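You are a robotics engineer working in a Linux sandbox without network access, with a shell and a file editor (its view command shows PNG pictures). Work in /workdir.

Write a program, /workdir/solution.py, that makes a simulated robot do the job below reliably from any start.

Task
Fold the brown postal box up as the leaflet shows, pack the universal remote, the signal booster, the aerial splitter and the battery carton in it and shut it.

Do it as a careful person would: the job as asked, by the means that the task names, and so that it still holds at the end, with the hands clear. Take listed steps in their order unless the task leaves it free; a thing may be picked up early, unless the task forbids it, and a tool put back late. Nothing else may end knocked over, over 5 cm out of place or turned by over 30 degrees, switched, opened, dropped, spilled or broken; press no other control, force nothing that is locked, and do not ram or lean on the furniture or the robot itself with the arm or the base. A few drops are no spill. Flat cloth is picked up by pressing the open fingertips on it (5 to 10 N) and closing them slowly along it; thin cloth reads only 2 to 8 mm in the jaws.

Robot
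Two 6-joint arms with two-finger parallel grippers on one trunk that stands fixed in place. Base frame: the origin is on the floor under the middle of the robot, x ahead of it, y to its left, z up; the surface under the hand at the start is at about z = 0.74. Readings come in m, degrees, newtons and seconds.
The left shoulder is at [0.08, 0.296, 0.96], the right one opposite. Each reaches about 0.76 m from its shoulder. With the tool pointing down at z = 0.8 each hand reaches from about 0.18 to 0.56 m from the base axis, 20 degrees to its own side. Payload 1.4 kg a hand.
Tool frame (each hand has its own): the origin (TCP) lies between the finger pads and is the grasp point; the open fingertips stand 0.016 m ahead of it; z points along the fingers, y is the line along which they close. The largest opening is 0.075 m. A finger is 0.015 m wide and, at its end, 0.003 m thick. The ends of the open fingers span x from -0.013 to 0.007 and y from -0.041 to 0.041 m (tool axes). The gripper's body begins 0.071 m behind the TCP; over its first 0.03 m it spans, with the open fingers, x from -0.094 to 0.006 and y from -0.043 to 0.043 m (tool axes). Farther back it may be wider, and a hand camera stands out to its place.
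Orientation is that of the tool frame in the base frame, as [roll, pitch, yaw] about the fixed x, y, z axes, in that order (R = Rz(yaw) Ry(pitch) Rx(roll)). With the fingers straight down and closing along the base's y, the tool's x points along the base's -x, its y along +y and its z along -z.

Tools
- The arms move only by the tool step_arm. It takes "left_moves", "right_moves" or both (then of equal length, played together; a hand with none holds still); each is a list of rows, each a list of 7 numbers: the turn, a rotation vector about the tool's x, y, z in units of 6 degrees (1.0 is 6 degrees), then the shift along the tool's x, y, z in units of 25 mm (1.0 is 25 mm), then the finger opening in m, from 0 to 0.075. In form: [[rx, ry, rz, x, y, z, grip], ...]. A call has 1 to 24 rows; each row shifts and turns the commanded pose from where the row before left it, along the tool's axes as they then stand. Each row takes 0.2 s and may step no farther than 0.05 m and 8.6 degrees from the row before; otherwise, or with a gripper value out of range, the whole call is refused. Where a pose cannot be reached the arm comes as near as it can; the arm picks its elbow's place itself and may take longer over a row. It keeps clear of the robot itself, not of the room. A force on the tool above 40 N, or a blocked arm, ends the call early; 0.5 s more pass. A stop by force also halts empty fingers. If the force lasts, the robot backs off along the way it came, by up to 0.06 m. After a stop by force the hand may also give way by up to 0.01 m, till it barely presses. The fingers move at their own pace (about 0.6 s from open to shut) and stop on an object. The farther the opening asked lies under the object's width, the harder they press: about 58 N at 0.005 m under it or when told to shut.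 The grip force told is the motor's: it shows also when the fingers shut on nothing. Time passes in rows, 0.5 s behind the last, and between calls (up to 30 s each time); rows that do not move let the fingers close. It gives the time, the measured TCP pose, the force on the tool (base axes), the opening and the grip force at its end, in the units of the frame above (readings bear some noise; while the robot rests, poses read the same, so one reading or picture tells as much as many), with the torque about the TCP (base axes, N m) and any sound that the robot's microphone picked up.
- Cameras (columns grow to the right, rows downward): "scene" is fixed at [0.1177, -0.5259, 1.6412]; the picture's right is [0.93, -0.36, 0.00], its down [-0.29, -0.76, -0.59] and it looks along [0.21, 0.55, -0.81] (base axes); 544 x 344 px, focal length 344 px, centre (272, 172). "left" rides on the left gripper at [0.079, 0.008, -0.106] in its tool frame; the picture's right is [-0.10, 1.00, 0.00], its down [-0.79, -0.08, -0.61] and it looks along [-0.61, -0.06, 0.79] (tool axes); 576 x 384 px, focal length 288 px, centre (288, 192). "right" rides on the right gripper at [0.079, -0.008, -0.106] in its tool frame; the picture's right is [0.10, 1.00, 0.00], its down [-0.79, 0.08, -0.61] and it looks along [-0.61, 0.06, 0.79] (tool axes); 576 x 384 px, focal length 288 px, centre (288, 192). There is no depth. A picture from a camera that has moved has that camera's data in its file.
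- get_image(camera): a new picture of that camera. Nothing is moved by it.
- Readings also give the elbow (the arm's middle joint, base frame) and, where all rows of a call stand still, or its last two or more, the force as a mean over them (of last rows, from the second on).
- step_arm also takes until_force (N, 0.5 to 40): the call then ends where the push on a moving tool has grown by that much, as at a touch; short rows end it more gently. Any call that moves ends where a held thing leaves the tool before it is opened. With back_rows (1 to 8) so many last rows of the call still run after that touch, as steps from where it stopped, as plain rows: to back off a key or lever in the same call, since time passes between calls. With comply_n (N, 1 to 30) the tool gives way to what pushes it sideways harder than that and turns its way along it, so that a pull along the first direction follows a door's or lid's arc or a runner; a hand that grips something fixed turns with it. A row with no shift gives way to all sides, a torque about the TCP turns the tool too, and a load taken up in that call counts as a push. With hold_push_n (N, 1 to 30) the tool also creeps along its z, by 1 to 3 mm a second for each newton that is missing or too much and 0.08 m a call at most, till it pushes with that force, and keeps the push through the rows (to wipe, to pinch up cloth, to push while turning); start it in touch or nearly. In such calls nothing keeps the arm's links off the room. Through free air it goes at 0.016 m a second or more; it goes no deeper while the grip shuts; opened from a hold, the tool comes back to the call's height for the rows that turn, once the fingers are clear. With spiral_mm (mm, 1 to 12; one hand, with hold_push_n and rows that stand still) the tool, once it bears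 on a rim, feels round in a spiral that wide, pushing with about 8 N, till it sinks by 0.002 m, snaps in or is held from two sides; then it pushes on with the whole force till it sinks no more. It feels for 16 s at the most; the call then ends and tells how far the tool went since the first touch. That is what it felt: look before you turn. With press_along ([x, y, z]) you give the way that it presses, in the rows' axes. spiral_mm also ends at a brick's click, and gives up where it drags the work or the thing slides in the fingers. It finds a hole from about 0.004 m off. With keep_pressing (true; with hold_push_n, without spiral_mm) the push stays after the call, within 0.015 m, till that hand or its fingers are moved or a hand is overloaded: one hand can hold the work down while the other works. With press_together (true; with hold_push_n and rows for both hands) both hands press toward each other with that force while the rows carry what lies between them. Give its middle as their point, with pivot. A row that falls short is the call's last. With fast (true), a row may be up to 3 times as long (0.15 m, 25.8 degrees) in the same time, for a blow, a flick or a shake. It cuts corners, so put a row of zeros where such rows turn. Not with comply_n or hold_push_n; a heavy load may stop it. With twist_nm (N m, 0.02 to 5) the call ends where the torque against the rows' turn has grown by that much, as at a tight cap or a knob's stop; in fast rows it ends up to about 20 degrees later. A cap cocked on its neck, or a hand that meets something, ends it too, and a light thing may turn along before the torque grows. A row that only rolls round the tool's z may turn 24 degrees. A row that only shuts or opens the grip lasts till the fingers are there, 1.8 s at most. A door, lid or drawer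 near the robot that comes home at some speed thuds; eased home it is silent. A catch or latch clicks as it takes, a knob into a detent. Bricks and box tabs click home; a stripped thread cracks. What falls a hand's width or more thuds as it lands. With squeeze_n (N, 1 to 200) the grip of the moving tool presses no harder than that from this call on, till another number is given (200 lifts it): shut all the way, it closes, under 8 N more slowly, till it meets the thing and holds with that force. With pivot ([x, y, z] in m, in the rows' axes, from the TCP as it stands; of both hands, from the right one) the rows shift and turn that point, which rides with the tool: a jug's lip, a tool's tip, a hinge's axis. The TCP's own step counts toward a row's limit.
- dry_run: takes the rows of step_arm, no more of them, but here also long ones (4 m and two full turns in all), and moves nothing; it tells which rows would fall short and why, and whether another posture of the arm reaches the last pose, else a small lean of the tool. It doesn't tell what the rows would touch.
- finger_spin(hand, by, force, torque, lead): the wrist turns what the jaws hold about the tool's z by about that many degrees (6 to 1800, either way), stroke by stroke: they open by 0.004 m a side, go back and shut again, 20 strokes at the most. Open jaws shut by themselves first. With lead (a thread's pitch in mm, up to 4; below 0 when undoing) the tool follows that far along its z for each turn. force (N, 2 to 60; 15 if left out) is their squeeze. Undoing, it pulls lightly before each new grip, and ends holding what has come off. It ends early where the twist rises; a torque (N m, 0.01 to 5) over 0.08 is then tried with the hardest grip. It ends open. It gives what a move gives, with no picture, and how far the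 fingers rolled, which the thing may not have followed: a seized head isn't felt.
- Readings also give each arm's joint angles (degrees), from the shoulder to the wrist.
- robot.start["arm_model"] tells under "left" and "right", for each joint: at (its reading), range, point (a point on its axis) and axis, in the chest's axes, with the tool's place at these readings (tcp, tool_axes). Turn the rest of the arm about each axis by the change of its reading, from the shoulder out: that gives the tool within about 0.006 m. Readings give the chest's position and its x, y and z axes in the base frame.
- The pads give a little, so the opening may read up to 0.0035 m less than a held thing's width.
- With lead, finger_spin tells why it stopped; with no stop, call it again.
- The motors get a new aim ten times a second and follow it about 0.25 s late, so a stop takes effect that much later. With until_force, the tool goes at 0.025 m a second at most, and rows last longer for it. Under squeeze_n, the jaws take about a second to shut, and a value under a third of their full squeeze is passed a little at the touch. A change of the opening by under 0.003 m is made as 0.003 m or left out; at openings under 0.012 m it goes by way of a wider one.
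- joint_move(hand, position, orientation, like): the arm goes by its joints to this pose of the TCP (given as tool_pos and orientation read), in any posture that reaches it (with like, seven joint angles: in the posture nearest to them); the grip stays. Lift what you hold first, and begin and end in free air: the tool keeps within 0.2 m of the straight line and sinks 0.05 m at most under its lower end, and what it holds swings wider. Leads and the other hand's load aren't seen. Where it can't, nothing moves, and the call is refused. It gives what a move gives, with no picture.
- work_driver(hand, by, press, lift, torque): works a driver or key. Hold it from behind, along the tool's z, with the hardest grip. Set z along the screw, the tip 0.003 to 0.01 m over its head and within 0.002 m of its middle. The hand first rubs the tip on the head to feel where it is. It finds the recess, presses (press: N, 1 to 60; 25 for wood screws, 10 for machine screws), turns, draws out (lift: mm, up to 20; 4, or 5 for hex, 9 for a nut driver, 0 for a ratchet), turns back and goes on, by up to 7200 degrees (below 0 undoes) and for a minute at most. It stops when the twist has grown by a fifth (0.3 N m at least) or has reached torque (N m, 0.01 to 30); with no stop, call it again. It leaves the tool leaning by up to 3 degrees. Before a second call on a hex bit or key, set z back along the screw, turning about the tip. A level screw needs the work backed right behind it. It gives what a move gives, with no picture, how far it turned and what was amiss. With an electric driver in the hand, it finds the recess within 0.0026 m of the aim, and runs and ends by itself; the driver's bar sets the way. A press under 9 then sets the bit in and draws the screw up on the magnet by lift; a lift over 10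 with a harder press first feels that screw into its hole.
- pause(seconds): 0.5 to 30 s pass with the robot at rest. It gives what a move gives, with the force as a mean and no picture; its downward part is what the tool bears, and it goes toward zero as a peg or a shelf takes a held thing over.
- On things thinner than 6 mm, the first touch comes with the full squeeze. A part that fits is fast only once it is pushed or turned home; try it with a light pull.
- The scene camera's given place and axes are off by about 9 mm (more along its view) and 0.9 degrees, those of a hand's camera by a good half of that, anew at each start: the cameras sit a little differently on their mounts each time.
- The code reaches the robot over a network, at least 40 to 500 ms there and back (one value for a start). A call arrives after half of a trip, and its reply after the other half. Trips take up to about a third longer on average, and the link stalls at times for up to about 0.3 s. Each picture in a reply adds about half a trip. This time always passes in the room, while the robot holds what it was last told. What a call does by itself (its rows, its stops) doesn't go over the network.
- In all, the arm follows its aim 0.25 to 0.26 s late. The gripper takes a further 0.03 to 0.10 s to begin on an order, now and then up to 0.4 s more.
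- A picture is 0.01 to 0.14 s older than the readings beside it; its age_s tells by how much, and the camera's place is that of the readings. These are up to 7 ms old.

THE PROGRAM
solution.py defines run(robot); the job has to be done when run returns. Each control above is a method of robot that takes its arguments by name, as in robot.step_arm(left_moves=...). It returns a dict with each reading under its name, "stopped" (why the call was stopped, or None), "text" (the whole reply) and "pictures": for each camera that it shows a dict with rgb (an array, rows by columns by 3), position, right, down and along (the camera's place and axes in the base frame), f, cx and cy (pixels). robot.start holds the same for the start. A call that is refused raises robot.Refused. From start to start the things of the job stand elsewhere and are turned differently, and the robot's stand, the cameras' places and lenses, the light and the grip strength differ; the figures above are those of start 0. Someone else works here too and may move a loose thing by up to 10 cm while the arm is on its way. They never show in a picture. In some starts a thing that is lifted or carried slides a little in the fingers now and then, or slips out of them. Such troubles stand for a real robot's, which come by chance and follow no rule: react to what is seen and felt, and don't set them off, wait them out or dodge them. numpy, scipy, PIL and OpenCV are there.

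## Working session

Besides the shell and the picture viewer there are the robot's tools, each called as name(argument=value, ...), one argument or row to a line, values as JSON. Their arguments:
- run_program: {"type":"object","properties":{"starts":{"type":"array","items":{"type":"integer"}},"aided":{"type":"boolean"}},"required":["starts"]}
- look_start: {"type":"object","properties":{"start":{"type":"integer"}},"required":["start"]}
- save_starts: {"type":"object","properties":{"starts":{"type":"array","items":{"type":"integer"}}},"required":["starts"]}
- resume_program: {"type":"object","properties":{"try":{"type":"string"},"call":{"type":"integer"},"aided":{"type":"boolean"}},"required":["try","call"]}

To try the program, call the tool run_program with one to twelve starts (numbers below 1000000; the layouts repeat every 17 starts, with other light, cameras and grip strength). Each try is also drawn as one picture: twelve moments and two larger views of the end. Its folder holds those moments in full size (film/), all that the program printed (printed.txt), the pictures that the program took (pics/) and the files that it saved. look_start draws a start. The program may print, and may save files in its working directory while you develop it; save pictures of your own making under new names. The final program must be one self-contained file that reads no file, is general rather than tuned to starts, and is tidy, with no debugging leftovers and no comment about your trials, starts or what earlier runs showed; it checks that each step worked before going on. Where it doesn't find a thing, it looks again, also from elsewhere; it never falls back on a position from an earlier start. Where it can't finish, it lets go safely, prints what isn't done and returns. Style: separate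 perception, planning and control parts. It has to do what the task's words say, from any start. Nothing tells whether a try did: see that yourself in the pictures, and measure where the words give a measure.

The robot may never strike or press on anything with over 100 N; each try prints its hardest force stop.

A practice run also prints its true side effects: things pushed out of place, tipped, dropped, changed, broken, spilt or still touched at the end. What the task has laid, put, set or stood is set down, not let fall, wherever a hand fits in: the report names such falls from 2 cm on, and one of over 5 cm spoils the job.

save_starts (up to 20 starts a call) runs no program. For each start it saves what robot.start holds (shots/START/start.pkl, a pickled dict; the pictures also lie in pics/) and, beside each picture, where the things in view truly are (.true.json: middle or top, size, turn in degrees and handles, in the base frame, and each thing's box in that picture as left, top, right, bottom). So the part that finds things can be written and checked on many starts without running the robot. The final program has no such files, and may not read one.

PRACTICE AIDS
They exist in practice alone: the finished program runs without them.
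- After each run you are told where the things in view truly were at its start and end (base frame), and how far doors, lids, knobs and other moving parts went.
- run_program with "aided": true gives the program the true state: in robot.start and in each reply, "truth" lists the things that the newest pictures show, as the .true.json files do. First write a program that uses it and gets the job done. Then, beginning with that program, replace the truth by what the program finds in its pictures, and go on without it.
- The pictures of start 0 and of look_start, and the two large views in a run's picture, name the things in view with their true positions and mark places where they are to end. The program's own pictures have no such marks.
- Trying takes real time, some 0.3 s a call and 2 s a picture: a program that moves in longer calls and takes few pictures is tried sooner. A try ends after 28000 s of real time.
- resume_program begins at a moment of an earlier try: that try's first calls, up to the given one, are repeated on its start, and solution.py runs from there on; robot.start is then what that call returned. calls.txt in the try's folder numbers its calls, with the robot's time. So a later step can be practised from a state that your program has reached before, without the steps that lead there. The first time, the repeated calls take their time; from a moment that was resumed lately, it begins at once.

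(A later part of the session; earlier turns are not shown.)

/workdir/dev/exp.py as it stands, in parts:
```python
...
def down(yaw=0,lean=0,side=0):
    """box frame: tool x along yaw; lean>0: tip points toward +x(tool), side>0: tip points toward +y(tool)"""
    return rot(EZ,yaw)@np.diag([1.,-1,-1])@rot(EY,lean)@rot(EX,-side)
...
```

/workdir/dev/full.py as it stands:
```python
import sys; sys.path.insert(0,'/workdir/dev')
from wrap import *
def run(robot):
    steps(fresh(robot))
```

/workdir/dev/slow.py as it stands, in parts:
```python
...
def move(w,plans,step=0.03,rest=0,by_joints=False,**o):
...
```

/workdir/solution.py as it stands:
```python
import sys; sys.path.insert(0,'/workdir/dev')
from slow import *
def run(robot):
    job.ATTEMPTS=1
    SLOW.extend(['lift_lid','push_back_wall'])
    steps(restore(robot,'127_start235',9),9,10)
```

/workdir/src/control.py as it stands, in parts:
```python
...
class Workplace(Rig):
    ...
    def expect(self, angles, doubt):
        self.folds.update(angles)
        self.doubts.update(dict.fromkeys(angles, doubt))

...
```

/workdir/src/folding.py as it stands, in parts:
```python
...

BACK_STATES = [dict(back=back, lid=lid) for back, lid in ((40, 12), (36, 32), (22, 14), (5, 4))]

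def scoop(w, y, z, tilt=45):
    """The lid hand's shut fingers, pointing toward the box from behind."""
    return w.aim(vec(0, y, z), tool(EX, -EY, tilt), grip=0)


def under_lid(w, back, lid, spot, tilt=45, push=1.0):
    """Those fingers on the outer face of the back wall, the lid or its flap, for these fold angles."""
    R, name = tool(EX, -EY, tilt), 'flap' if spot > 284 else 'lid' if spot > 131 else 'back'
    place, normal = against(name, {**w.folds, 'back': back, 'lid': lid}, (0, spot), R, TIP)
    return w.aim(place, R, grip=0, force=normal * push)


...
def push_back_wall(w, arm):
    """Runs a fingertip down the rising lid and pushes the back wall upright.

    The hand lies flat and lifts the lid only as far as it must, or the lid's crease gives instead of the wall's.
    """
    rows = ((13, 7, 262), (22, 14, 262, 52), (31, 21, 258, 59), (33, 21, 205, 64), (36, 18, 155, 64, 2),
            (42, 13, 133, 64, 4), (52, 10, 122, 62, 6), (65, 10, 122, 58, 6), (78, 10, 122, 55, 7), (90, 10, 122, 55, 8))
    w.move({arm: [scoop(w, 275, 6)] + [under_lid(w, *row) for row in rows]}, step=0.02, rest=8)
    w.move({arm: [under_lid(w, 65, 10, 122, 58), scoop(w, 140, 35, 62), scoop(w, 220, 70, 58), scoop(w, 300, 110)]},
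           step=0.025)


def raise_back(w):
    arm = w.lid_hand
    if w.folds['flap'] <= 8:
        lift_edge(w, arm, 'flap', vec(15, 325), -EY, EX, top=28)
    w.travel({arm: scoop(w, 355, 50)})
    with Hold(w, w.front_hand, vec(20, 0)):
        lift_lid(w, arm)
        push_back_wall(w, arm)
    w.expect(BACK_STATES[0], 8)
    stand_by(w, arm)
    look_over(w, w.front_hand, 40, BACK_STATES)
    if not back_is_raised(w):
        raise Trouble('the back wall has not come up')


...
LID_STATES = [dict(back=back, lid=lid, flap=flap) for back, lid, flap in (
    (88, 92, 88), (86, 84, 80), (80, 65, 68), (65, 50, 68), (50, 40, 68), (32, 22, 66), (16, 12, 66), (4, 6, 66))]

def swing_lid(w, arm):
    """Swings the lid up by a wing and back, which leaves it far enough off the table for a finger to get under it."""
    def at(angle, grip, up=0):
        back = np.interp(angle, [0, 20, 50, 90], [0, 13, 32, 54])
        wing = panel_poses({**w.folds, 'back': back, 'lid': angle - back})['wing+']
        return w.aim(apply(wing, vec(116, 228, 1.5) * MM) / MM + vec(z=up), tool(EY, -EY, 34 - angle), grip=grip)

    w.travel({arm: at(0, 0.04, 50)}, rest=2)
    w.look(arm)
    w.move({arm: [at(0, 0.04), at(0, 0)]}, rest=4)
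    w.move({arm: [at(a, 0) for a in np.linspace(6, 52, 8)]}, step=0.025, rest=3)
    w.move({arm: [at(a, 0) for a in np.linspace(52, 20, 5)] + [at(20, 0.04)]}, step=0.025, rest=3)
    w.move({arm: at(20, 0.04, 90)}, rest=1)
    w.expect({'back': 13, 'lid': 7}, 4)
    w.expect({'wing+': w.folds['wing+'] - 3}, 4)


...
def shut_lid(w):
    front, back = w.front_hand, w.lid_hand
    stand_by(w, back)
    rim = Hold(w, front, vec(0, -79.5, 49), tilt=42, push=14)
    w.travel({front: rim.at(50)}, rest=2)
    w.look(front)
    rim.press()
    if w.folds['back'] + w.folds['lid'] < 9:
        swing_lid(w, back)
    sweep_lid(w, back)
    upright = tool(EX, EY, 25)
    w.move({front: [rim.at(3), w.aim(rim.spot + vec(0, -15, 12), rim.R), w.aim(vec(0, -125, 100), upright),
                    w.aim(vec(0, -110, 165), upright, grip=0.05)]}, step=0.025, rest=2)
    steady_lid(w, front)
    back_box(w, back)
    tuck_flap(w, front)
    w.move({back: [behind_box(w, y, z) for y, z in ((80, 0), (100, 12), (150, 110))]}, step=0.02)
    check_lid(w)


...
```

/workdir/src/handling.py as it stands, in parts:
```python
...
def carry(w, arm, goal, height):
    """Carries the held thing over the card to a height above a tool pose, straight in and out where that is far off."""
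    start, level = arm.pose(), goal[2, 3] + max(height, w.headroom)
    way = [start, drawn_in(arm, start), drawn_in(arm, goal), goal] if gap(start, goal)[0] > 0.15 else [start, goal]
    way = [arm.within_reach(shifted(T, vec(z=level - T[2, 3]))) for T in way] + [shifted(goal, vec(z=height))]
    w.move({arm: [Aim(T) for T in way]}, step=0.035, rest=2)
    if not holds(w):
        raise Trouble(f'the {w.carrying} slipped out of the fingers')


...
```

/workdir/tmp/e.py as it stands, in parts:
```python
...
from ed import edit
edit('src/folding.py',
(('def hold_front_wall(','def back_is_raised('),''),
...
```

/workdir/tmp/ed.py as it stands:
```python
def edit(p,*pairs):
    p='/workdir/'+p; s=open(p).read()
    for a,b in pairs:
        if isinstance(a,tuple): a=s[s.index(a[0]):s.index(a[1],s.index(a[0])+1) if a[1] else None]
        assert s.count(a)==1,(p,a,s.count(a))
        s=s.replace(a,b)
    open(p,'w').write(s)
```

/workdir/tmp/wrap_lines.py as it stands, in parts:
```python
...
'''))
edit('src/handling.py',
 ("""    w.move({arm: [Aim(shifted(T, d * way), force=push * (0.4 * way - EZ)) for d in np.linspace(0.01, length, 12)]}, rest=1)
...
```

```bash
cd /workdir; ls tmp | head -80; ls pics | head
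```

```text
M0.pkl
a.png
after.pkl
b.png
before.pkl
before_wrap.py
bends.py
cal.py
cal2.py
chk7.py
cmp.py
crop.py
ds.py
e.py
e1.py
ears.py
earsim.py
ed.py
ends.py
ev.npy
ev.py
final.py
fing.py
fing2.py
fit0.pkl
fit0.py
fit1.pkl
fit1.py
fit2.py
fl
flex.py
folding_keep.py
fronts.py
g1.py
gr.py
h.py
l10.png
l12.png
l14.png
l18.png
l20.png
l23.png
l25.png
l31.png
l34.png
l36.png
l43.png
l45.png
l48.png
l50.png
l56.png
l59.png
l6.png
l61.png
l68.png
l70.png
l73.png
l75.png
l8.png
l81.png
l84.png
l86.png
lay.py
leaf1.png
leaf15.png
leaf16.png
leaf3.png
lf.py
lg
lifts.py
m.png
m2.py
mk.py
mkset.py
mock.py
mont.py
ns
obs.pkl
ortho.py
ortho2.py
```

View /workdir/start0/pics/000_scene.png

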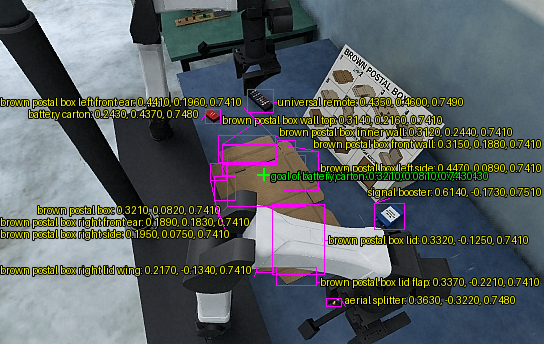

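```bash
cd /workdir && cat tmp/ed.py && python - <<'E'
import sys; sys.path.insert(0,'tmp')
from ed import edit
edit('src/folding.py',
("((40, 12), (36, 32), (22, 14), (5, 4))]","((38, 2), (34, 24), (14, 3), (2, 1))]"),
("(32, 22, 66), (16, 12, 66), (4, 6, 66))]","(34, 10, 66), (15, 4, 66), (2, 1, 66))]"),
("""    rows = ((13, 7, 262), (22, 14, 262, 52), (31, 21, 258, 59), (33, 21, 205, 64), (36, 18, 155, 64, 2),
            (42, 13, 133, 64, 4), (52, 10, 122, 62, 6), (65, 10, 122, 58, 6), (78, 10, 122, 55, 7), (90, 10, 122, 55, 8))
    w.move({arm: [scoop(w, 275, 6)] + [under_lid(w, *row) for row in rows]}, step=0.02, rest=8)
""","""    on_lid = ((13, 7, 262), (22, 14, 262, 52), (31, 21, 258, 59), (33, 21, 205, 64), (36, 18, 155, 64, 2),
              (42, 13, 133, 64, 4))
    on_wall = ((52, 10, 122, 62, 6), (65, 10, 122, 58, 6), (78, 10, 122, 55, 7), (90, 10, 122, 55, 8))
    w.move({arm: [scoop(w, 275, 6)] + [under_lid(w, *row) for row in on_lid + on_wall]}, step=0.02, rest=8)
"""),
("""def raise_back(w):
    arm = w.lid_hand
""","""def raise_back(w):
    \"\"\"Creases the back wall by standing it upright, while the other hand holds the floor down.\"\"\"
    arm = w.lid_hand
"""),
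("if w.folds['back'] + w.folds['lid'] < 9:","if w.folds['back'] + w.folds['lid'] < 12:"),
("w.expect({'back': 13, 'lid': 7}, 4)","w.expect({'back': 15, 'lid': 4}, 5)"),
)
edit('src/handling.py',
('"""Carries the held thing over the card to a height above a tool pose, straight in and out where that is far off."""',
 '"""Carries the held thing over the card to a height above a tool pose, straight in and out if that is far off."""'))
E
awk 'length>120{print FILENAME": "FNR": "length}' src/*.py
cp dev/full.py solution.py
```

```text
def edit(p,*pairs):
    p='/workdir/'+p; s=open(p).read()
    for a,b in pairs:
        if isinstance(a,tuple): a=s[s.index(a[0]):s.index(a[1],s.index(a[0])+1) if a[1] else None]
        assert s.count(a)==1,(p,a,s.count(a))
        s=s.replace(a,b)
    open(p,'w').write(s)
```

run_program(
  starts=[235,76,210,224,231,223],
  aided=true,
)

```text
start 235: the program ran to its end; ended at 913 s after 525 calls; force stops 0; side effects: none; picture: runs/130_start235/film.png
truly, at the start (base frame, m): brown postal box middle [0.422, -0.027, 0.741], turned 158.0 degrees; universal remote middle [0.444, 0.287, 0.749], turned -119.0 degrees; brown postal box inside top [0.421, -0.028, 0.743], turned 158.0 degrees; signal booster middle [0.436, -0.39, 0.751], turned 3.0 degrees; aerial splitter middle [0.388, -0.526, 0.748], turned 155.0 degrees; battery carton middle [0.574, 0.4, 0.748], turned -130.0 degrees; brown postal box lid middle [0.343, -0.219, 0.741], turned to -0.0 degrees (shut 90.0, open 0.0); brown postal box back wall middle [0.382, -0.125, 0.741], turned to -0.0 degrees (shut 90.0, open 0.0); brown postal box right lid wing middle [0.235, -0.178, 0.741], turned to 0.0 degrees (shut 90.0, open 0.0); brown postal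 box lid flap middle [0.307, -0.308, 0.741], turned to 0.0 degrees (shut 90.0, open 0.0); brown postal box left lid wing middle [0.45, -0.265, 0.741], turned to 0.0 degrees (shut 90.0, open 0.0); brown postal box right back ear middle [0.265, -0.077, 0.741], turned to 0.0 degrees (shut 90.0, open 0.0); brown postal box right side middle [0.305, 0.021, 0.741], turned to 0.0 degrees (shut 90.0, open 0.0); brown postal box left back ear middle [0.498, -0.172, 0.741], turned to 0.0 degrees (shut 90.0, open 0.0); brown postal box right front ear middle [0.346, 0.12, 0.741], turned to -0.0 degrees (shut 90.0, open 0.0); brown postal box left side middle [0.539, -0.074, 0.741], turned to 0.0 degrees (shut 90.0, open 0.0)
truly, at the end (base frame, m): brown postal box middle [0.401, 0.021, 0.741], turned -179.0 degrees; universal remote middle [0.406, 0.052, 0.752], turned -90.0 degrees; brown postal box inside top [0.401, 0.019, 0.743], turned -179.0 degrees; aerial splitter middle [0.341, -0.006, 0.751], turned -89.0 degrees; battery carton middle [0.38, -0.007, 0.751], turned 180.0 degrees; brown postal box wall top middle [0.401, 0.099, 0.79], turned to 91.9 degrees (shut 90.0, open 0.0); brown postal box front wall middle [0.401, 0.103, 0.766], turned to 89.4 degrees (shut 90.0, open 0.0); brown postal box inner wall middle [0.401, 0.096, 0.766], turned to 87.3 degrees (shut 90.0, open 0.0); brown postal box lid flap middle [0.401, 0.091, 0.767], turned to 86.0 degrees (shut 90.0, open 0.0); brown postal box back wall middle [0.402, -0.062, 0.766], turned to 87.6 degrees (shut 90.0, open 0.0); brown postal box right side middle [0.3, 0.02, 0.766], turned to 90.1 degrees (shut 90.0, open 0.0); brown postal box lid middle [0.402, 0.014, 0.789], turned to 93.8 degrees (shut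 90.0, open 0.0); brown postal box left side middle [0.503, 0.022, 0.766], turned to 89.5 degrees (shut 90.0, open 0.0)
truly, parts that move: brown postal box lid turns from 90 (shut) to 0 (open) degrees: -0 at the start, -2.9 to 93.8 on the way, 93.8 at the end; brown postal box back wall turns from 90 (shut) to 0 (open) degrees: -0 at the start, -0 to 90.5 on the way, 87.6 at the end; brown postal box right lid wing turns from 90 (shut) to 0 (open) degrees: 0 at the start, 0 to 165.5 on the way, 90.9 at the end; brown postal box lid flap turns from 90 (shut) to 0 (open) degrees: 0 at the start, 0 to 119.9 on the way, 86 at the end; brown postal box left lid wing turns from 90 (shut) to 0 (open) degrees: 0 at the start, 0 to 172 on the way, 95.7 at the end; brown postal box right back ear turns from 90 (shut) to 0 (open) degrees: 0 at the start, -69.7 to 162.8 on the way, 89.5 at the end; brown postal box right side turns from 90 (shut) to 0 (open) degrees: 0 at the start, 0 to 158.2 on the way, 90.1 at the end; brown postal box left back ear turns from 90 (shut) to 0 (open) degrees: 0 at the start, -47.4 to 164.4 on the way, 89.4 at the end
OK 18 ['[93] raising the near side: the signal booster slipped out of the fingers'] flap=86 lid=94 wing+=91 wing-=96 fear+=90 back=88 bear+=90 bear-=89 inner=87 rim=92 side+=90 front=89 side-=90 fear-=90

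start 76: the program ran to its end; ended at 949 s after 548 calls; force stops 0; side effects: none; picture: runs/130_start76/film.png
truly, at the start (base frame, m): brown postal box middle [0.484, -0.038, 0.741], turned 166.0 degrees; universal remote middle [0.585, 0.243, 0.749], turned -122.0 degrees; brown postal box inside top [0.484, -0.04, 0.743], turned 166.0 degrees; signal booster middle [0.361, -0.453, 0.751], turned -3.0 degrees; aerial splitter middle [0.636, -0.262, 0.748], turned -102.0 degrees; battery carton middle [0.351, 0.227, 0.748], turned 82.0 degrees; brown postal box right side middle [0.362, -0.007, 0.741], turned to 0.0 degrees (shut 90.0, open 0.0); brown postal box right front ear middle [0.389, 0.097, 0.741], turned to -0.0 degrees (shut 90.0, open 0.0); brown postal box right back ear middle [0.336, -0.109, 0.741], turned to 0.0 degrees (shut 90.0, open 0.0); brown postal box right lid wing middle [0.32, -0.213, 0.741], turned to 0.0 degrees (shut 90.0, open 0.0); brown postal box front wall middle [0.511, 0.065, 0.741], turned to -0.0 degrees (shut 90.0, open 0.0); brown postal box back wall middle [0.458, -0.141, 0.741], turned to -0.0 degrees (shut 90.0, open 0.0); brown postal box lid middle [0.433, -0.239, 0.741], turned to 0.0 degrees (shut 90.0, open 0.0); brown postal box wall top middle [0.518, 0.092, 0.741], turned to -0.0 degrees (shut 90.0, open 0.0); brown postal box inner wall middle [0.524, 0.119, 0.741], turned to -0.0 degrees (shut 90.0, open 0.0); brown postal box lid flap middle [0.409, -0.332, 0.741], turned to 0.0 degrees (shut 90.0, open 0.0)
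truly, at the end (base frame, m): brown postal box middle [0.379, 0.044, 0.741], turned 179.0 degrees; universal remote middle [0.379, 0.078, 0.752], turned -91.0 degrees; brown postal box wall top middle [0.38, 0.123, 0.79], turned to 92.2 degrees (shut 90.0, open 0.0); brown postal box front wall middle [0.38, 0.126, 0.766], turned to 89.4 degrees (shut 90.0, open 0.0); brown postal box inner wall middle [0.38, 0.119, 0.766], turned to 87.0 degrees (shut 90.0, open 0.0); brown postal box lid flap middle [0.38, 0.115, 0.771], turned to 87.3 degrees (shut 90.0, open 0.0); brown postal box right side middle [0.278, 0.046, 0.766], turned to 90.1 degrees (shut 90.0, open 0.0); brown postal box lid middle [0.379, 0.037, 0.791], turned to 92.3 degrees (shut 90.0, open 0.0); brown postal box back wall middle [0.378, -0.038, 0.766], turned to 87.4 degrees (shut 90.0, open 0.0); brown postal box left side middle [0.481, 0.043, 0.766], turned to 89.9 degrees (shut 90.0, open 0.0)
truly, parts that move: brown postal box right side turns from 90 (shut) to 0 (open) degrees: 0 at the start, 0 to 157.9 on the way, 90.1 at the end; brown postal box right front ear turns from 90 (shut) to 0 (open) degrees: -0 at the start, -68.6 to 155.7 on the way, 89.6 at the end; brown postal box right back ear turns from 90 (shut) to 0 (open) degrees: 0 at the start, -68.6 to 159.9 on the way, 89.4 at the end; brown postal box right lid wing turns from 90 (shut) to 0 (open) degrees: 0 at the start, 0 to 168.1 on the way, 90.3 at the end; brown postal box front wall turns from 90 (shut) to 0 (open) degrees: -0 at the start, -0.1 to 90.6 on the way, 89.4 at the end; brown postal box back wall turns from 90 (shut) to 0 (open) degrees: -0 at the start, -0 to 90.5 on the way, 87.4 at the end; brown postal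 box lid turns from 90 (shut) to 0 (open) degrees: 0 at the start, -2.9 to 92.3 on the way, 92.3 at the end; brown postal box wall top turns from 90 (shut) to 0 (open) degrees: -0 at the start, -0 to 98 on the way, 92.2 at the end
OK 18 ['[436] packing the signal booster: the signal booster slipped out of the fingers'] wing+=90 flap=87 lid=92 bear+=89 back=87 fear+=90 wing-=96 inner=87 side+=90 rim=92 bear-=89 front=89 side-=90 fear-=90

start 210: the program ran to its end; ended at 981 s after 524 calls; force stops 0; side effects: none; picture: runs/130_start210/film.png
truly, at the start (base frame, m): brown postal box middle [0.461, 0.094, 0.741], turned 163.0 degrees; brown postal box inside top [0.46, 0.092, 0.743], turned 163.0 degrees; signal booster middle [0.4, -0.317, 0.751], turned -91.0 degrees; aerial splitter middle [0.292, -0.272, 0.748], turned -33.0 degrees; battery carton middle [0.551, 0.384, 0.748], turned 138.0 degrees; brown postal box right lid wing middle [0.289, -0.074, 0.741], turned to 0.0 degrees (shut 90.0, open 0.0); brown postal box right back ear middle [0.309, 0.029, 0.741], turned to 0.0 degrees (shut 90.0, open 0.0); brown postal box lid middle [0.401, -0.105, 0.741], turned to 0.0 degrees (shut 90.0, open 0.0); brown postal box right front ear middle [0.371, 0.233, 0.741], turned to -0.0 degrees (shut 90.0, open 0.0); brown postal box back wall middle [0.43, -0.008, 0.741], turned to -0.0 degrees (shut 90.0, open 0.0); brown postal box lid flap middle [0.373, -0.197, 0.741], turned to 0.0 degrees (shut 90.0, open 0.0); brown postal box right side middle [0.34, 0.13, 0.741], turned to 0.0 degrees (shut 90.0, open 0.0); brown postal box wall top middle [0.499, 0.222, 0.741], turned to -0.0 degrees (shut 90.0, open 0.0); brown postal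 box front wall middle [0.491, 0.196, 0.741], turned to -0.0 degrees (shut 90.0, open 0.0); brown postal box inner wall middle [0.507, 0.249, 0.741], turned to -0.0 degrees (shut 90.0, open 0.0); brown postal box left lid wing middle [0.511, -0.141, 0.741], turned to 0.0 degrees (shut 90.0, open 0.0)
truly, at the end (base frame, m): brown postal box middle [0.387, 0.055, 0.741], turned -179.0 degrees; universal remote middle [0.386, 0.086, 0.752], turned 91.0 degrees; brown postal box inside top [0.387, 0.053, 0.743], turned -179.0 degrees; brown postal box wall top middle [0.386, 0.134, 0.79], turned to 92.8 degrees (shut 90.0, open 0.0); brown postal box front wall middle [0.385, 0.137, 0.766], turned to 89.4 degrees (shut 90.0, open 0.0); brown postal box inner wall middle [0.386, 0.13, 0.766], turned to 86.4 degrees (shut 90.0, open 0.0); brown postal box lid flap middle [0.386, 0.125, 0.767], turned to 86.1 degrees (shut 90.0, open 0.0); brown postal box right side middle [0.285, 0.054, 0.766], turned to 90.1 degrees (shut 90.0, open 0.0); brown postal box lid middle [0.387, 0.048, 0.789], turned to 93.6 degrees (shut 90.0, open 0.0); brown postal box back wall middle [0.388, -0.028, 0.766], turned to 87.5 degrees (shut 90.0, open 0.0); brown postal box left side middle [0.488, 0.057, 0.766], turned to 89.6 degrees (shut 90.0, open 0.0)
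truly, parts that move: brown postal box right lid wing turns from 90 (shut) to 0 (open) degrees: 0 at the start, 0 to 166.5 on the way, 90.4 at the end; brown postal box right back ear turns from 90 (shut) to 0 (open) degrees: 0 at the start, -68.1 to 159.9 on the way, 89.4 at the end; brown postal box lid turns from 90 (shut) to 0 (open) degrees: 0 at the start, -2.9 to 93.6 on the way, 93.6 at the end; brown postal box right front ear turns from 90 (shut) to 0 (open) degrees: -0 at the start, -68.1 to 152.1 on the way, 89.6 at the end; brown postal box back wall turns from 90 (shut) to 0 (open) degrees: -0 at the start, -0 to 90.5 on the way, 87.5 at the end; brown postal box lid flap turns from 90 (shut) to 0 (open) degrees: 0 at the start, 0 to 121.7 on the way, 86.1 at the end; brown postal box right side turns from 90 (shut) to 0 (open) degrees: 0 at the start, 0 to 157.7 on the way, 90.1 at the end; brown postal box wall top turns from 90 (shut) to 0 (open) degrees: -0 at the start, -0 to 98 on the way, 92.8 at the end
OK 18 [] fear+=90 flap=86 side+=90 inner=86 rim=93 front=89 lid=94 wing+=90 wing-=96 bear+=89 back=88 side-=90 bear-=89 fear-=90

start 224: the program ran to its end; ended at 920 s after 505 calls; force stops 0; side effects: none; picture: runs/130_start224/film.png
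truly, at the start (base frame, m): brown postal box middle [0.416, -0.015, 0.741], turned 144.0 degrees; universal remote middle [0.456, 0.324, 0.749], turned 77.0 degrees; brown postal box inside top [0.415, -0.016, 0.743], turned 144.0 degrees; signal booster middle [0.535, -0.367, 0.751], turned -104.0 degrees; aerial splitter middle [0.405, -0.43, 0.748], turned 140.0 degrees; battery carton middle [0.327, 0.412, 0.748], turned -145.0 degrees; brown postal box lid middle [0.294, -0.182, 0.741], turned to -0.0 degrees (shut 90.0, open 0.0); brown postal box back wall middle [0.353, -0.101, 0.741], turned to -0.0 degrees (shut 90.0, open 0.0); brown postal box lid flap middle [0.237, -0.26, 0.741], turned to 0.0 degrees (shut 90.0, open 0.0); brown postal box right lid wing middle [0.198, -0.117, 0.741], turned to 0.0 degrees (shut 90.0, open 0.0); brown postal box left lid wing middle [0.385, -0.253, 0.741], turned to 0.0 degrees (shut 90.0, open 0.0); brown postal box right front ear middle [0.377, 0.146, 0.741], turned to -0.0 degrees (shut 90.0, open 0.0); brown postal box right side middle [0.313, 0.059, 0.741], turned to 0.0 degrees (shut 90.0, open 0.0); brown postal box right back ear middle [0.251, -0.026, 0.741], turned to 0.0 degrees (shut 90.0, open 0.0); brown postal box left back ear middle [0.455, -0.174, 0.741], turned to 0.0 degrees (shut 90.0, open 0.0); brown postal box front wall middle [0.478, 0.071, 0.741], turned to -0.0 degrees (shut 90.0, open 0.0)
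truly, at the end (base frame, m): brown postal box middle [0.416, 0.034, 0.741], turned 179.0 degrees; universal remote middle [0.421, 0.065, 0.752], turned 88.0 degrees; brown postal box wall top middle [0.417, 0.113, 0.79], turned to 91.4 degrees (shut 90.0, open 0.0); brown postal box front wall middle [0.417, 0.116, 0.766], turned to 89.4 degrees (shut 90.0, open 0.0); brown postal box inner wall middle [0.417, 0.109, 0.766], turned to 87.8 degrees (shut 90.0, open 0.0); brown postal box lid flap middle [0.417, 0.104, 0.769], turned to 86.8 degrees (shut 90.0, open 0.0); brown postal box right side middle [0.315, 0.035, 0.766], turned to 89.9 degrees (shut 90.0, open 0.0); brown postal box right lid wing middle [0.319, 0.031, 0.771], turned to 90.3 degrees (shut 90.0, open 0.0); brown postal box back wall middle [0.415, -0.049, 0.766], turned to 87.5 degrees (shut 90.0, open 0.0); brown postal box lid middle [0.416, 0.027, 0.79], turned to 92.8 degrees (shut 90.0, open 0.0); brown postal box left side middle [0.518, 0.033, 0.766], turned to 89.3 degrees (shut 90.0, open 0.0)
truly, parts that move: brown postal box lid turns from 90 (shut) to 0 (open) degrees: -0 at the start, -2.9 to 92.8 on the way, 92.8 at the end; brown postal box back wall turns from 90 (shut) to 0 (open) degrees: -0 at the start, -0.1 to 90.5 on the way, 87.5 at the end; brown postal box lid flap turns from 90 (shut) to 0 (open) degrees: 0 at the start, 0 to 122.3 on the way, 86.8 at the end; brown postal box right lid wing turns from 90 (shut) to 0 (open) degrees: 0 at the start, 0 to 165.2 on the way, 90.3 at the end; brown postal box left lid wing turns from 90 (shut) to 0 (open) degrees: 0 at the start, 0 to 172 on the way, 96 at the end; brown postal box right front ear turns from 90 (shut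) to 0 (open) degrees: -0 at the start, -69.1 to 148.6 on the way, 89.6 at the end; brown postal box right side turns from 90 (shut) to 0 (open) degrees: 0 at the start, 0 to 158 on the way, 89.9 at the end; brown postal box right back ear turns from 90 (shut) to 0 (open) degrees: 0 at the start, -69 to 161.6 on the way, 89.4 at the end
OK 18 [] flap=87 wing-=96 lid=93 fear+=90 bear-=89 back=88 wing+=90 side+=90 bear+=89 inner=88 front=89 rim=91 side-=89 fear-=90

start 231: the program ran to its end; ended at 978 s after 590 calls; force stops 0; side effects: none; picture: runs/130_start231/film.png
truly, at the start (base frame, m): brown postal box middle [0.477, 0.044, 0.741], turned -22.0 degrees; universal remote middle [0.414, 0.37, 0.749], turned 121.0 degrees; brown postal box inside top [0.478, 0.046, 0.743], turned -22.0 degrees; signal booster middle [0.53, -0.235, 0.751], turned -69.0 degrees; aerial splitter middle [0.345, -0.188, 0.748], turned -57.0 degrees; battery carton middle [0.513, 0.482, 0.748], turned -163.0 degrees; brown postal box left front ear middle [0.32, -0.01, 0.741], turned to -0.0 degrees (shut 90.0, open 0.0); brown postal box inner wall middle [0.418, -0.106, 0.741], turned to -0.0 degrees (shut 90.0, open 0.0); brown postal box wall top middle [0.428, -0.081, 0.741], turned to -0.0 degrees (shut 90.0, open 0.0); brown postal box left back ear middle [0.398, 0.189, 0.741], turned to 0.0 degrees (shut 90.0, open 0.0); brown postal box front wall middle [0.438, -0.055, 0.741], turned to -0.0 degrees (shut 90.0, open 0.0); brown postal box left lid wing middle [0.446, 0.282, 0.741], turned to 0.0 degrees (shut 90.0, open 0.0); brown postal box left side middle [0.36, 0.09, 0.741], turned to 0.0 degrees (shut 90.0, open 0.0); brown postal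 box back wall middle [0.516, 0.143, 0.741], turned to -0.0 degrees (shut 90.0, open 0.0); brown postal box lid middle [0.553, 0.237, 0.741], turned to 0.0 degrees (shut 90.0, open 0.0); brown postal box right front ear middle [0.555, -0.102, 0.741], turned to -0.0 degrees (shut 90.0, open 0.0)
truly, at the end (base frame, m): brown postal box middle [0.408, -0.045, 0.741], turned -3.0 degrees; brown postal box wall top middle [0.404, -0.123, 0.79], turned to 92.1 degrees (shut 90.0, open 0.0); brown postal box front wall middle [0.404, -0.126, 0.766], turned to 89.4 degrees (shut 90.0, open 0.0); brown postal box inner wall middle [0.405, -0.119, 0.766], turned to 87.0 degrees (shut 90.0, open 0.0); brown postal box lid flap middle [0.405, -0.115, 0.769], turned to 86.5 degrees (shut 90.0, open 0.0); brown postal box back wall middle [0.412, 0.038, 0.766], turned to 87.5 degrees (shut 90.0, open 0.0); brown postal box left side middle [0.307, -0.04, 0.766], turned to 89.9 degrees (shut 90.0, open 0.0); brown postal box left lid wing middle [0.311, -0.036, 0.771], turned to 89.6 degrees (shut 90.0, open 0.0); brown postal box lid middle [0.408, -0.038, 0.79], turned to 93.1 degrees (shut 90.0, open 0.0); brown postal box right side middle [0.51, -0.049, 0.766], turned to 89.4 degrees (shut 90.0, open 0.0)
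truly, parts that move: brown postal box left front ear turns from 90 (shut) to 0 (open) degrees: -0 at the start, -69.1 to 155.8 on the way, 89.6 at the end; brown postal box inner wall turns from 90 (shut) to 0 (open) degrees: -0 at the start, -0 to 109.6 on the way, 87 at the end; brown postal box wall top turns from 90 (shut) to 0 (open) degrees: -0 at the start, -0 to 97.9 on the way, 92.1 at the end; brown postal box left back ear turns from 90 (shut) to 0 (open) degrees: 0 at the start, -69.1 to 162.1 on the way, 89.4 at the end; brown postal box front wall turns from 90 (shut) to 0 (open) degrees: -0 at the start, -0.1 to 90.7 on the way, 89.4 at the end; brown postal box left lid wing turns from 90 (shut) to 0 (open) degrees: 0 at the start, 0 to 162 on the way, 89.6 at the end; brown postal box left side turns from 90 (shut) to 0 (open) degrees: 0 at the start, 0 to 158.1 on the way, 89.9 at the end; brown postal box back wall turns from 90 (shut) to 0 (open) degrees: -0 at the start, -0.1 to 90.5 on the way, 87.5 at the end
OK 18 ['[492] packing the signal booster: the signal booster slipped out of the fingers'] wing+=90 bear+=89 side+=90 inner=87 lid=93 rim=92 back=88 flap=86 front=89 fear+=90 bear-=89 wing-=96 side-=89 fear-=90

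start 223: the program ran to its end; ended at 935 s after 527 calls; force stops 0; side effects: none; picture: runs/130_start223/film.png
truly, at the start (base frame, m): brown postal box middle [0.494, -0.02, 0.741], turned 163.0 degrees; universal remote middle [0.619, 0.35, 0.749], turned 53.0 degrees; brown postal box inside top [0.493, -0.021, 0.743], turned 163.0 degrees; signal booster middle [0.547, -0.428, 0.751], turned -12.0 degrees; aerial splitter middle [0.775, -0.311, 0.748], turned -102.0 degrees; battery carton middle [0.389, 0.297, 0.748], turned 36.0 degrees; brown postal box right front ear middle [0.403, 0.119, 0.741], turned to -0.0 degrees (shut 90.0, open 0.0); brown postal box right side middle [0.373, 0.016, 0.741], turned to 0.0 degrees (shut 90.0, open 0.0); brown postal box right back ear middle [0.343, -0.085, 0.741], turned to 0.0 degrees (shut 90.0, open 0.0); brown postal box front wall middle [0.524, 0.082, 0.741], turned to -0.0 degrees (shut 90.0, open 0.0); brown postal box wall top middle [0.532, 0.109, 0.741], turned to -0.0 degrees (shut 90.0, open 0.0); brown postal box inner wall middle [0.54, 0.135, 0.741], turned to -0.0 degrees (shut 90.0, open 0.0); brown postal box lid flap middle [0.407, -0.311, 0.741], turned to 0.0 degrees (shut 90.0, open 0.0); brown postal box back wall middle [0.463, -0.122, 0.741], turned to -0.0 degrees (shut 90.0, open 0.0); brown postal box right lid wing middle [0.323, -0.188, 0.741], turned to 0.0 degrees (shut 90.0, open 0.0); brown postal box lid middle [0.435, -0.218, 0.741], turned to 0.0 degrees (shut 90.0, open 0.0)
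truly, at the end (base frame, m): brown postal box middle [0.4, 0.009, 0.741], turned -179.0 degrees; universal remote middle [0.403, 0.039, 0.752], turned 90.0 degrees; brown postal box inside top [0.4, 0.007, 0.743], turned -179.0 degrees; battery carton middle [0.383, -0.019, 0.751], turned 1.0 degrees; brown postal box wall top middle [0.399, 0.087, 0.79], turned to 92.4 degrees (shut 90.0, open 0.0); brown postal box right back ear middle [0.327, -0.071, 0.766], turned to 89.4 degrees (shut 90.0, open 0.0); brown postal box front wall middle [0.399, 0.091, 0.766], turned to 89.4 degrees (shut 90.0, open 0.0); brown postal box back wall middle [0.401, -0.074, 0.766], turned to 87.6 degrees (shut 90.0, open 0.0); brown postal box inner wall middle [0.399, 0.083, 0.766], turned to 86.8 degrees (shut 90.0, open 0.0); brown postal box lid flap middle [0.399, 0.079, 0.766], turned to 85.5 degrees (shut 90.0, open 0.0); brown postal box right side middle [0.298, 0.007, 0.766], turned to 89.9 degrees (shut 90.0, open 0.0); brown postal box lid middle [0.4, 0.002, 0.788], turned to 94.2 degrees (shut 90.0, open 0.0); brown postal box left side middle [0.501, 0.01, 0.766], turned to 89.5 degrees (shut 90.0, open 0.0)
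truly, parts that move: brown postal box right front ear turns from 90 (shut) to 0 (open) degrees: -0 at the start, -66.3 to 149.1 on the way, 89.6 at the end; brown postal box right side turns from 90 (shut) to 0 (open) degrees: 0 at the start, 0 to 157.2 on the way, 89.9 at the end; brown postal box right back ear turns from 90 (shut) to 0 (open) degrees: 0 at the start, -66.3 to 161 on the way, 89.4 at the end; brown postal box front wall turns from 90 (shut) to 0 (open) degrees: -0 at the start, -0.1 to 90.7 on the way, 89.4 at the end; brown postal box wall top turns from 90 (shut) to 0 (open) degrees: -0 at the start, -0 to 98.1 on the way, 92.4 at the end; brown postal box inner wall turns from 90 (shut) to 0 (open) degrees: -0 at the start, -0 to 110 on the way, 86.8 at the end; brown postal box lid flap turns from 90 (shut) to 0 (open) degrees: 0 at the start, 0 to 120.6 on the way, 85.5 at the end; brown postal box back wall turns from 90 (shut) to 0 (open) degrees: -0 at the start, -0 to 90.5 on the way, 87.6 at the end
OK 18 [] flap=86 wing+=91 lid=94 fear+=90 bear+=89 back=88 wing-=96 inner=87 side+=90 rim=92 bear-=89 front=89 side-=90 fear-=90
```

```bash
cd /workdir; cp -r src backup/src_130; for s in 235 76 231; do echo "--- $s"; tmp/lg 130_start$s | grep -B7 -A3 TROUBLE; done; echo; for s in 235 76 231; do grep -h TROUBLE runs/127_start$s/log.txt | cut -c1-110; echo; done
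```

```text
--- 235
 [87] t153 set_aside/pick_up 5 r p[ 436.8 -383.1 67.9] F[-1. 1. 2.] o75.0 
 [88] SIGHT r signal booster q76.1 ov0.93 sh1.00 moved [-1.1 -0.7] err [0.2 1.7]
 [89] t155 pick_up/take_hold 8 r p[ 436.5 -384.1 23. ] F[-1. -1. 2.] o75.0 
 [90] t158 pick_up/take_hold 4 r p[ 437.9 -384.1 22. ] F[-0. 0. 0.] o45.6 G24 
 [91] t159 set_aside/pick_up 2 r p[ 437.8 -384.2 33.2] F[-0. -0. -3.] o45.6 G24 
 [92] t163 set_down/carry 17 r p[ 432.6 -399.6 58.5] F[-1. 1. 1.] o45.6 G24 
 [93] t165 set_aside/set_down 6 r p[ 431.6 -400.3 39.8] F[-0. 0. 3.] o30.4 stopped in row 5 (right hand): the held thing left the tool; the commanded pose is now the meas
TROUBLE raising the near side: the signal booster slipped out of the fingers [('settle', 14), ('set_aside', 139), ('set_down', 104), ('move', 154)]
 [94] t166 free_hands/withdraw 3 l p[294.2 350.2 200.4] F[ 0. -1. 0.] o75.0 r p[ 431.8 -400.2 39.7] F[-2. 1. 3.] o42.5 
 [95] t168 free_hands/withdraw 7 r p[ 417.8 -399.5 93.8] F[ 1. -0. -2.] o42.5 
 [96] t169 free_hands/rise 3 l p[294.2 350.2 200.4] F[ 1. -1. 0.] o75.0 r p[ 421. -400.9 158.2] F[-0. -0. -2.] o42.5 
--- 76
 [430] t744 pick_up/reach 9 r p[ 361.7 -438.3 110.4] F[-0. -1. 2.] o74.7 
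 [431] t746 pack/pick_up 5 r p[ 362.9 -439.5 64.9] F[-0. -0. 2.] o74.7 
 [432] SIGHT r signal booster q81.8 ov0.93 sh1.00 moved [-0.3 -1.8] err [1. 1.7]
 [433] t748 pick_up/take_hold 8 r p[ 362.5 -439.9 19.3] F[-0. 0. 2.] o74.7 
 [434] t751 pick_up/take_hold 4 r p[ 362.6 -440.9 18.9] F[0. 0. 3.] o45.5 G23 
 [435] t752 pack/pick_up 2 r p[ 363.7 -441.2 30.7] F[ 0. 0. -3.] o45.5 G23 
 [436] t754 put_in_box/carry 21 r p[ 363.1 -247.3 99.3] F[2. 0. 0.] o21.3 stopped in row 9 (right hand): the held thing left the tool; the commanded pose is now the measu
TROUBLE packing the signal booster: the signal booster slipped out of the fingers [('put_in_box', 161), ('carry', 95), ('move', 154)]
 [437] t756 free_hands/withdraw 3 l p[277.9 351.7 206.4] F[-0. 0. 1.] o74.7 r p[ 363.1 -247.4 99.2] F[ 0. -0. 1.] o33.3 
 [438] t758 free_hands/withdraw 7 r p[ 354.2 -234.9 155.5] F[ 0. 0. -1.] o33.3 
 [439] t759 free_hands/rise 1 l p[277.9 351.8 206.4] F[-1. -1. 1.] o74.7 r p[ 354.2 -234.3 157.8] F[ 0. -1. -4.] o33.3 
--- 231
 [486] t804 pick_up/reach 1 r p[ 521.8 -296. 115.4] F[-7. 1. -1.] o74.9 
 [487] t806 pack/pick_up 5 r p[ 527.4 -295.1 71.6] F[0. 0. 1.] o74.9 
 [488] SIGHT r signal booster q67.6 ov0.90 sh1.00 moved [-0.7 0.7] err [-0.1 -3.1]
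 [489] t808 pick_up/take_hold 8 r p[ 526.8 -294.7 25.5] F[-1. 1. 2.] o74.9 
 [490] t811 pick_up/take_hold 4 r p[ 528. -295.6 24.4] F[ 4. -0. 5.] o45.6 G21 
 [491] t812 pack/pick_up 2 r p[ 528.8 -296.2 34.2] F[ 0. 0. -3.] o45.6 G21 
 [492] t815 put_in_box/carry 17 r p[ 421.7 -184.4 102.9] F[ 2. 0. -2.] o31.9 stopped in row 8 (right hand): the held thing left the tool; the commanded pose is now the me
TROUBLE packing the signal booster: the signal booster slipped out of the fingers [('put_in_box', 161), ('carry', 95), ('move', 154)]
 [493] t816 free_hands/withdraw 3 l p[316.4 345.6 201.4] F[-1. 1. -1.] o74.9 r p[ 421.6 -184.1 102.6] F[1. 0. 0.] o44.1 
 [494] t818 free_hands/withdraw 7 r p[ 407.4 -183.9 157.9] F[ 1. -1. -2.] o44.1 
 [495] t819 free_hands/rise 1 l p[316.4 345.6 201.5] F[-1. -1. 1.] o74.9 r p[ 406.6 -183.9 159.4] F[4. 1. 0.] o44.1 

TROUBLE shutting the lid: the lid does not stay shut [('shut_lid', 654)]
TROUBLE shutting the lid: the box is not where, or not as, it was last seen [('settle', 16), ('bring_box', 83)
TROUBLE shutting the lid: the box is not where, or not as, it was last seen [('settle', 16), ('bring_box', 83)
TROUBLE shutting the lid: the box is not where, or not as, it was last seen [('shut_lid', 651), ('back_box', 6
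TROUBLE shutting the lid: the box is not where, or not as, it was last seen [('shut_lid', 651), ('back_box', 6

TROUBLE shutting the lid: the box is not where, or not as, it was last seen [('shut_lid', 650), ('steady_lid',
TROUBLE shutting the lid: the box is not where, or not as, it was last seen [('shut_lid', 650), ('steady_lid',
TROUBLE shutting the lid: stopped in row 5 (right hand): the force on the tool passed its limit at 50 N (the r
TROUBLE shutting the lid: stopped in row 4 (right hand): the force on the tool passed its limit at 50 N (the r
TROUBLE shutting the lid: stopped in row 5 (right hand): the force on the tool passed its limit at 50 N (the r

TROUBLE packing the universal remote: the box is not where, or not as, it was last seen [('put_in_box', 162), 
TROUBLE freeing the hands: stopped in row 6 (left hand): the force on the tool passed its limit at 43 N (the r
TROUBLE freeing the hands: the universal remote slipped out of the fingers [('set_down', 103)]
TROUBLE packing the universal remote: the left arm cannot reach [ 0.4 -0.4  0.9] [('put_in_box', 161), ('carry
TROUBLE freeing the hands: the universal remote slipped out of the fingers [('set_down', 103), ('carry', 95), 
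TROUBLE packing the universal remote: the left arm cannot reach [ 0.4 -0.4  0.9] [('put_in_box', 161), ('carry
TROUBLE packing the universal remote: the left arm cannot reach [ 0.4 -0.4  0.9] [('put_in_box', 161), ('carry
TROUBLE freeing the hands: the universal remote slipped out of the fingers [('set_down', 103), ('carry', 95), 
TROUBLE packing the universal remote: the left arm cannot reach [ 0.4 -0.4  0.9] [('put_in_box', 161), ('carry
TROUBLE freeing the hands: the universal remote slipped out of the fingers [('set_down', 103), ('carry', 95), 
```

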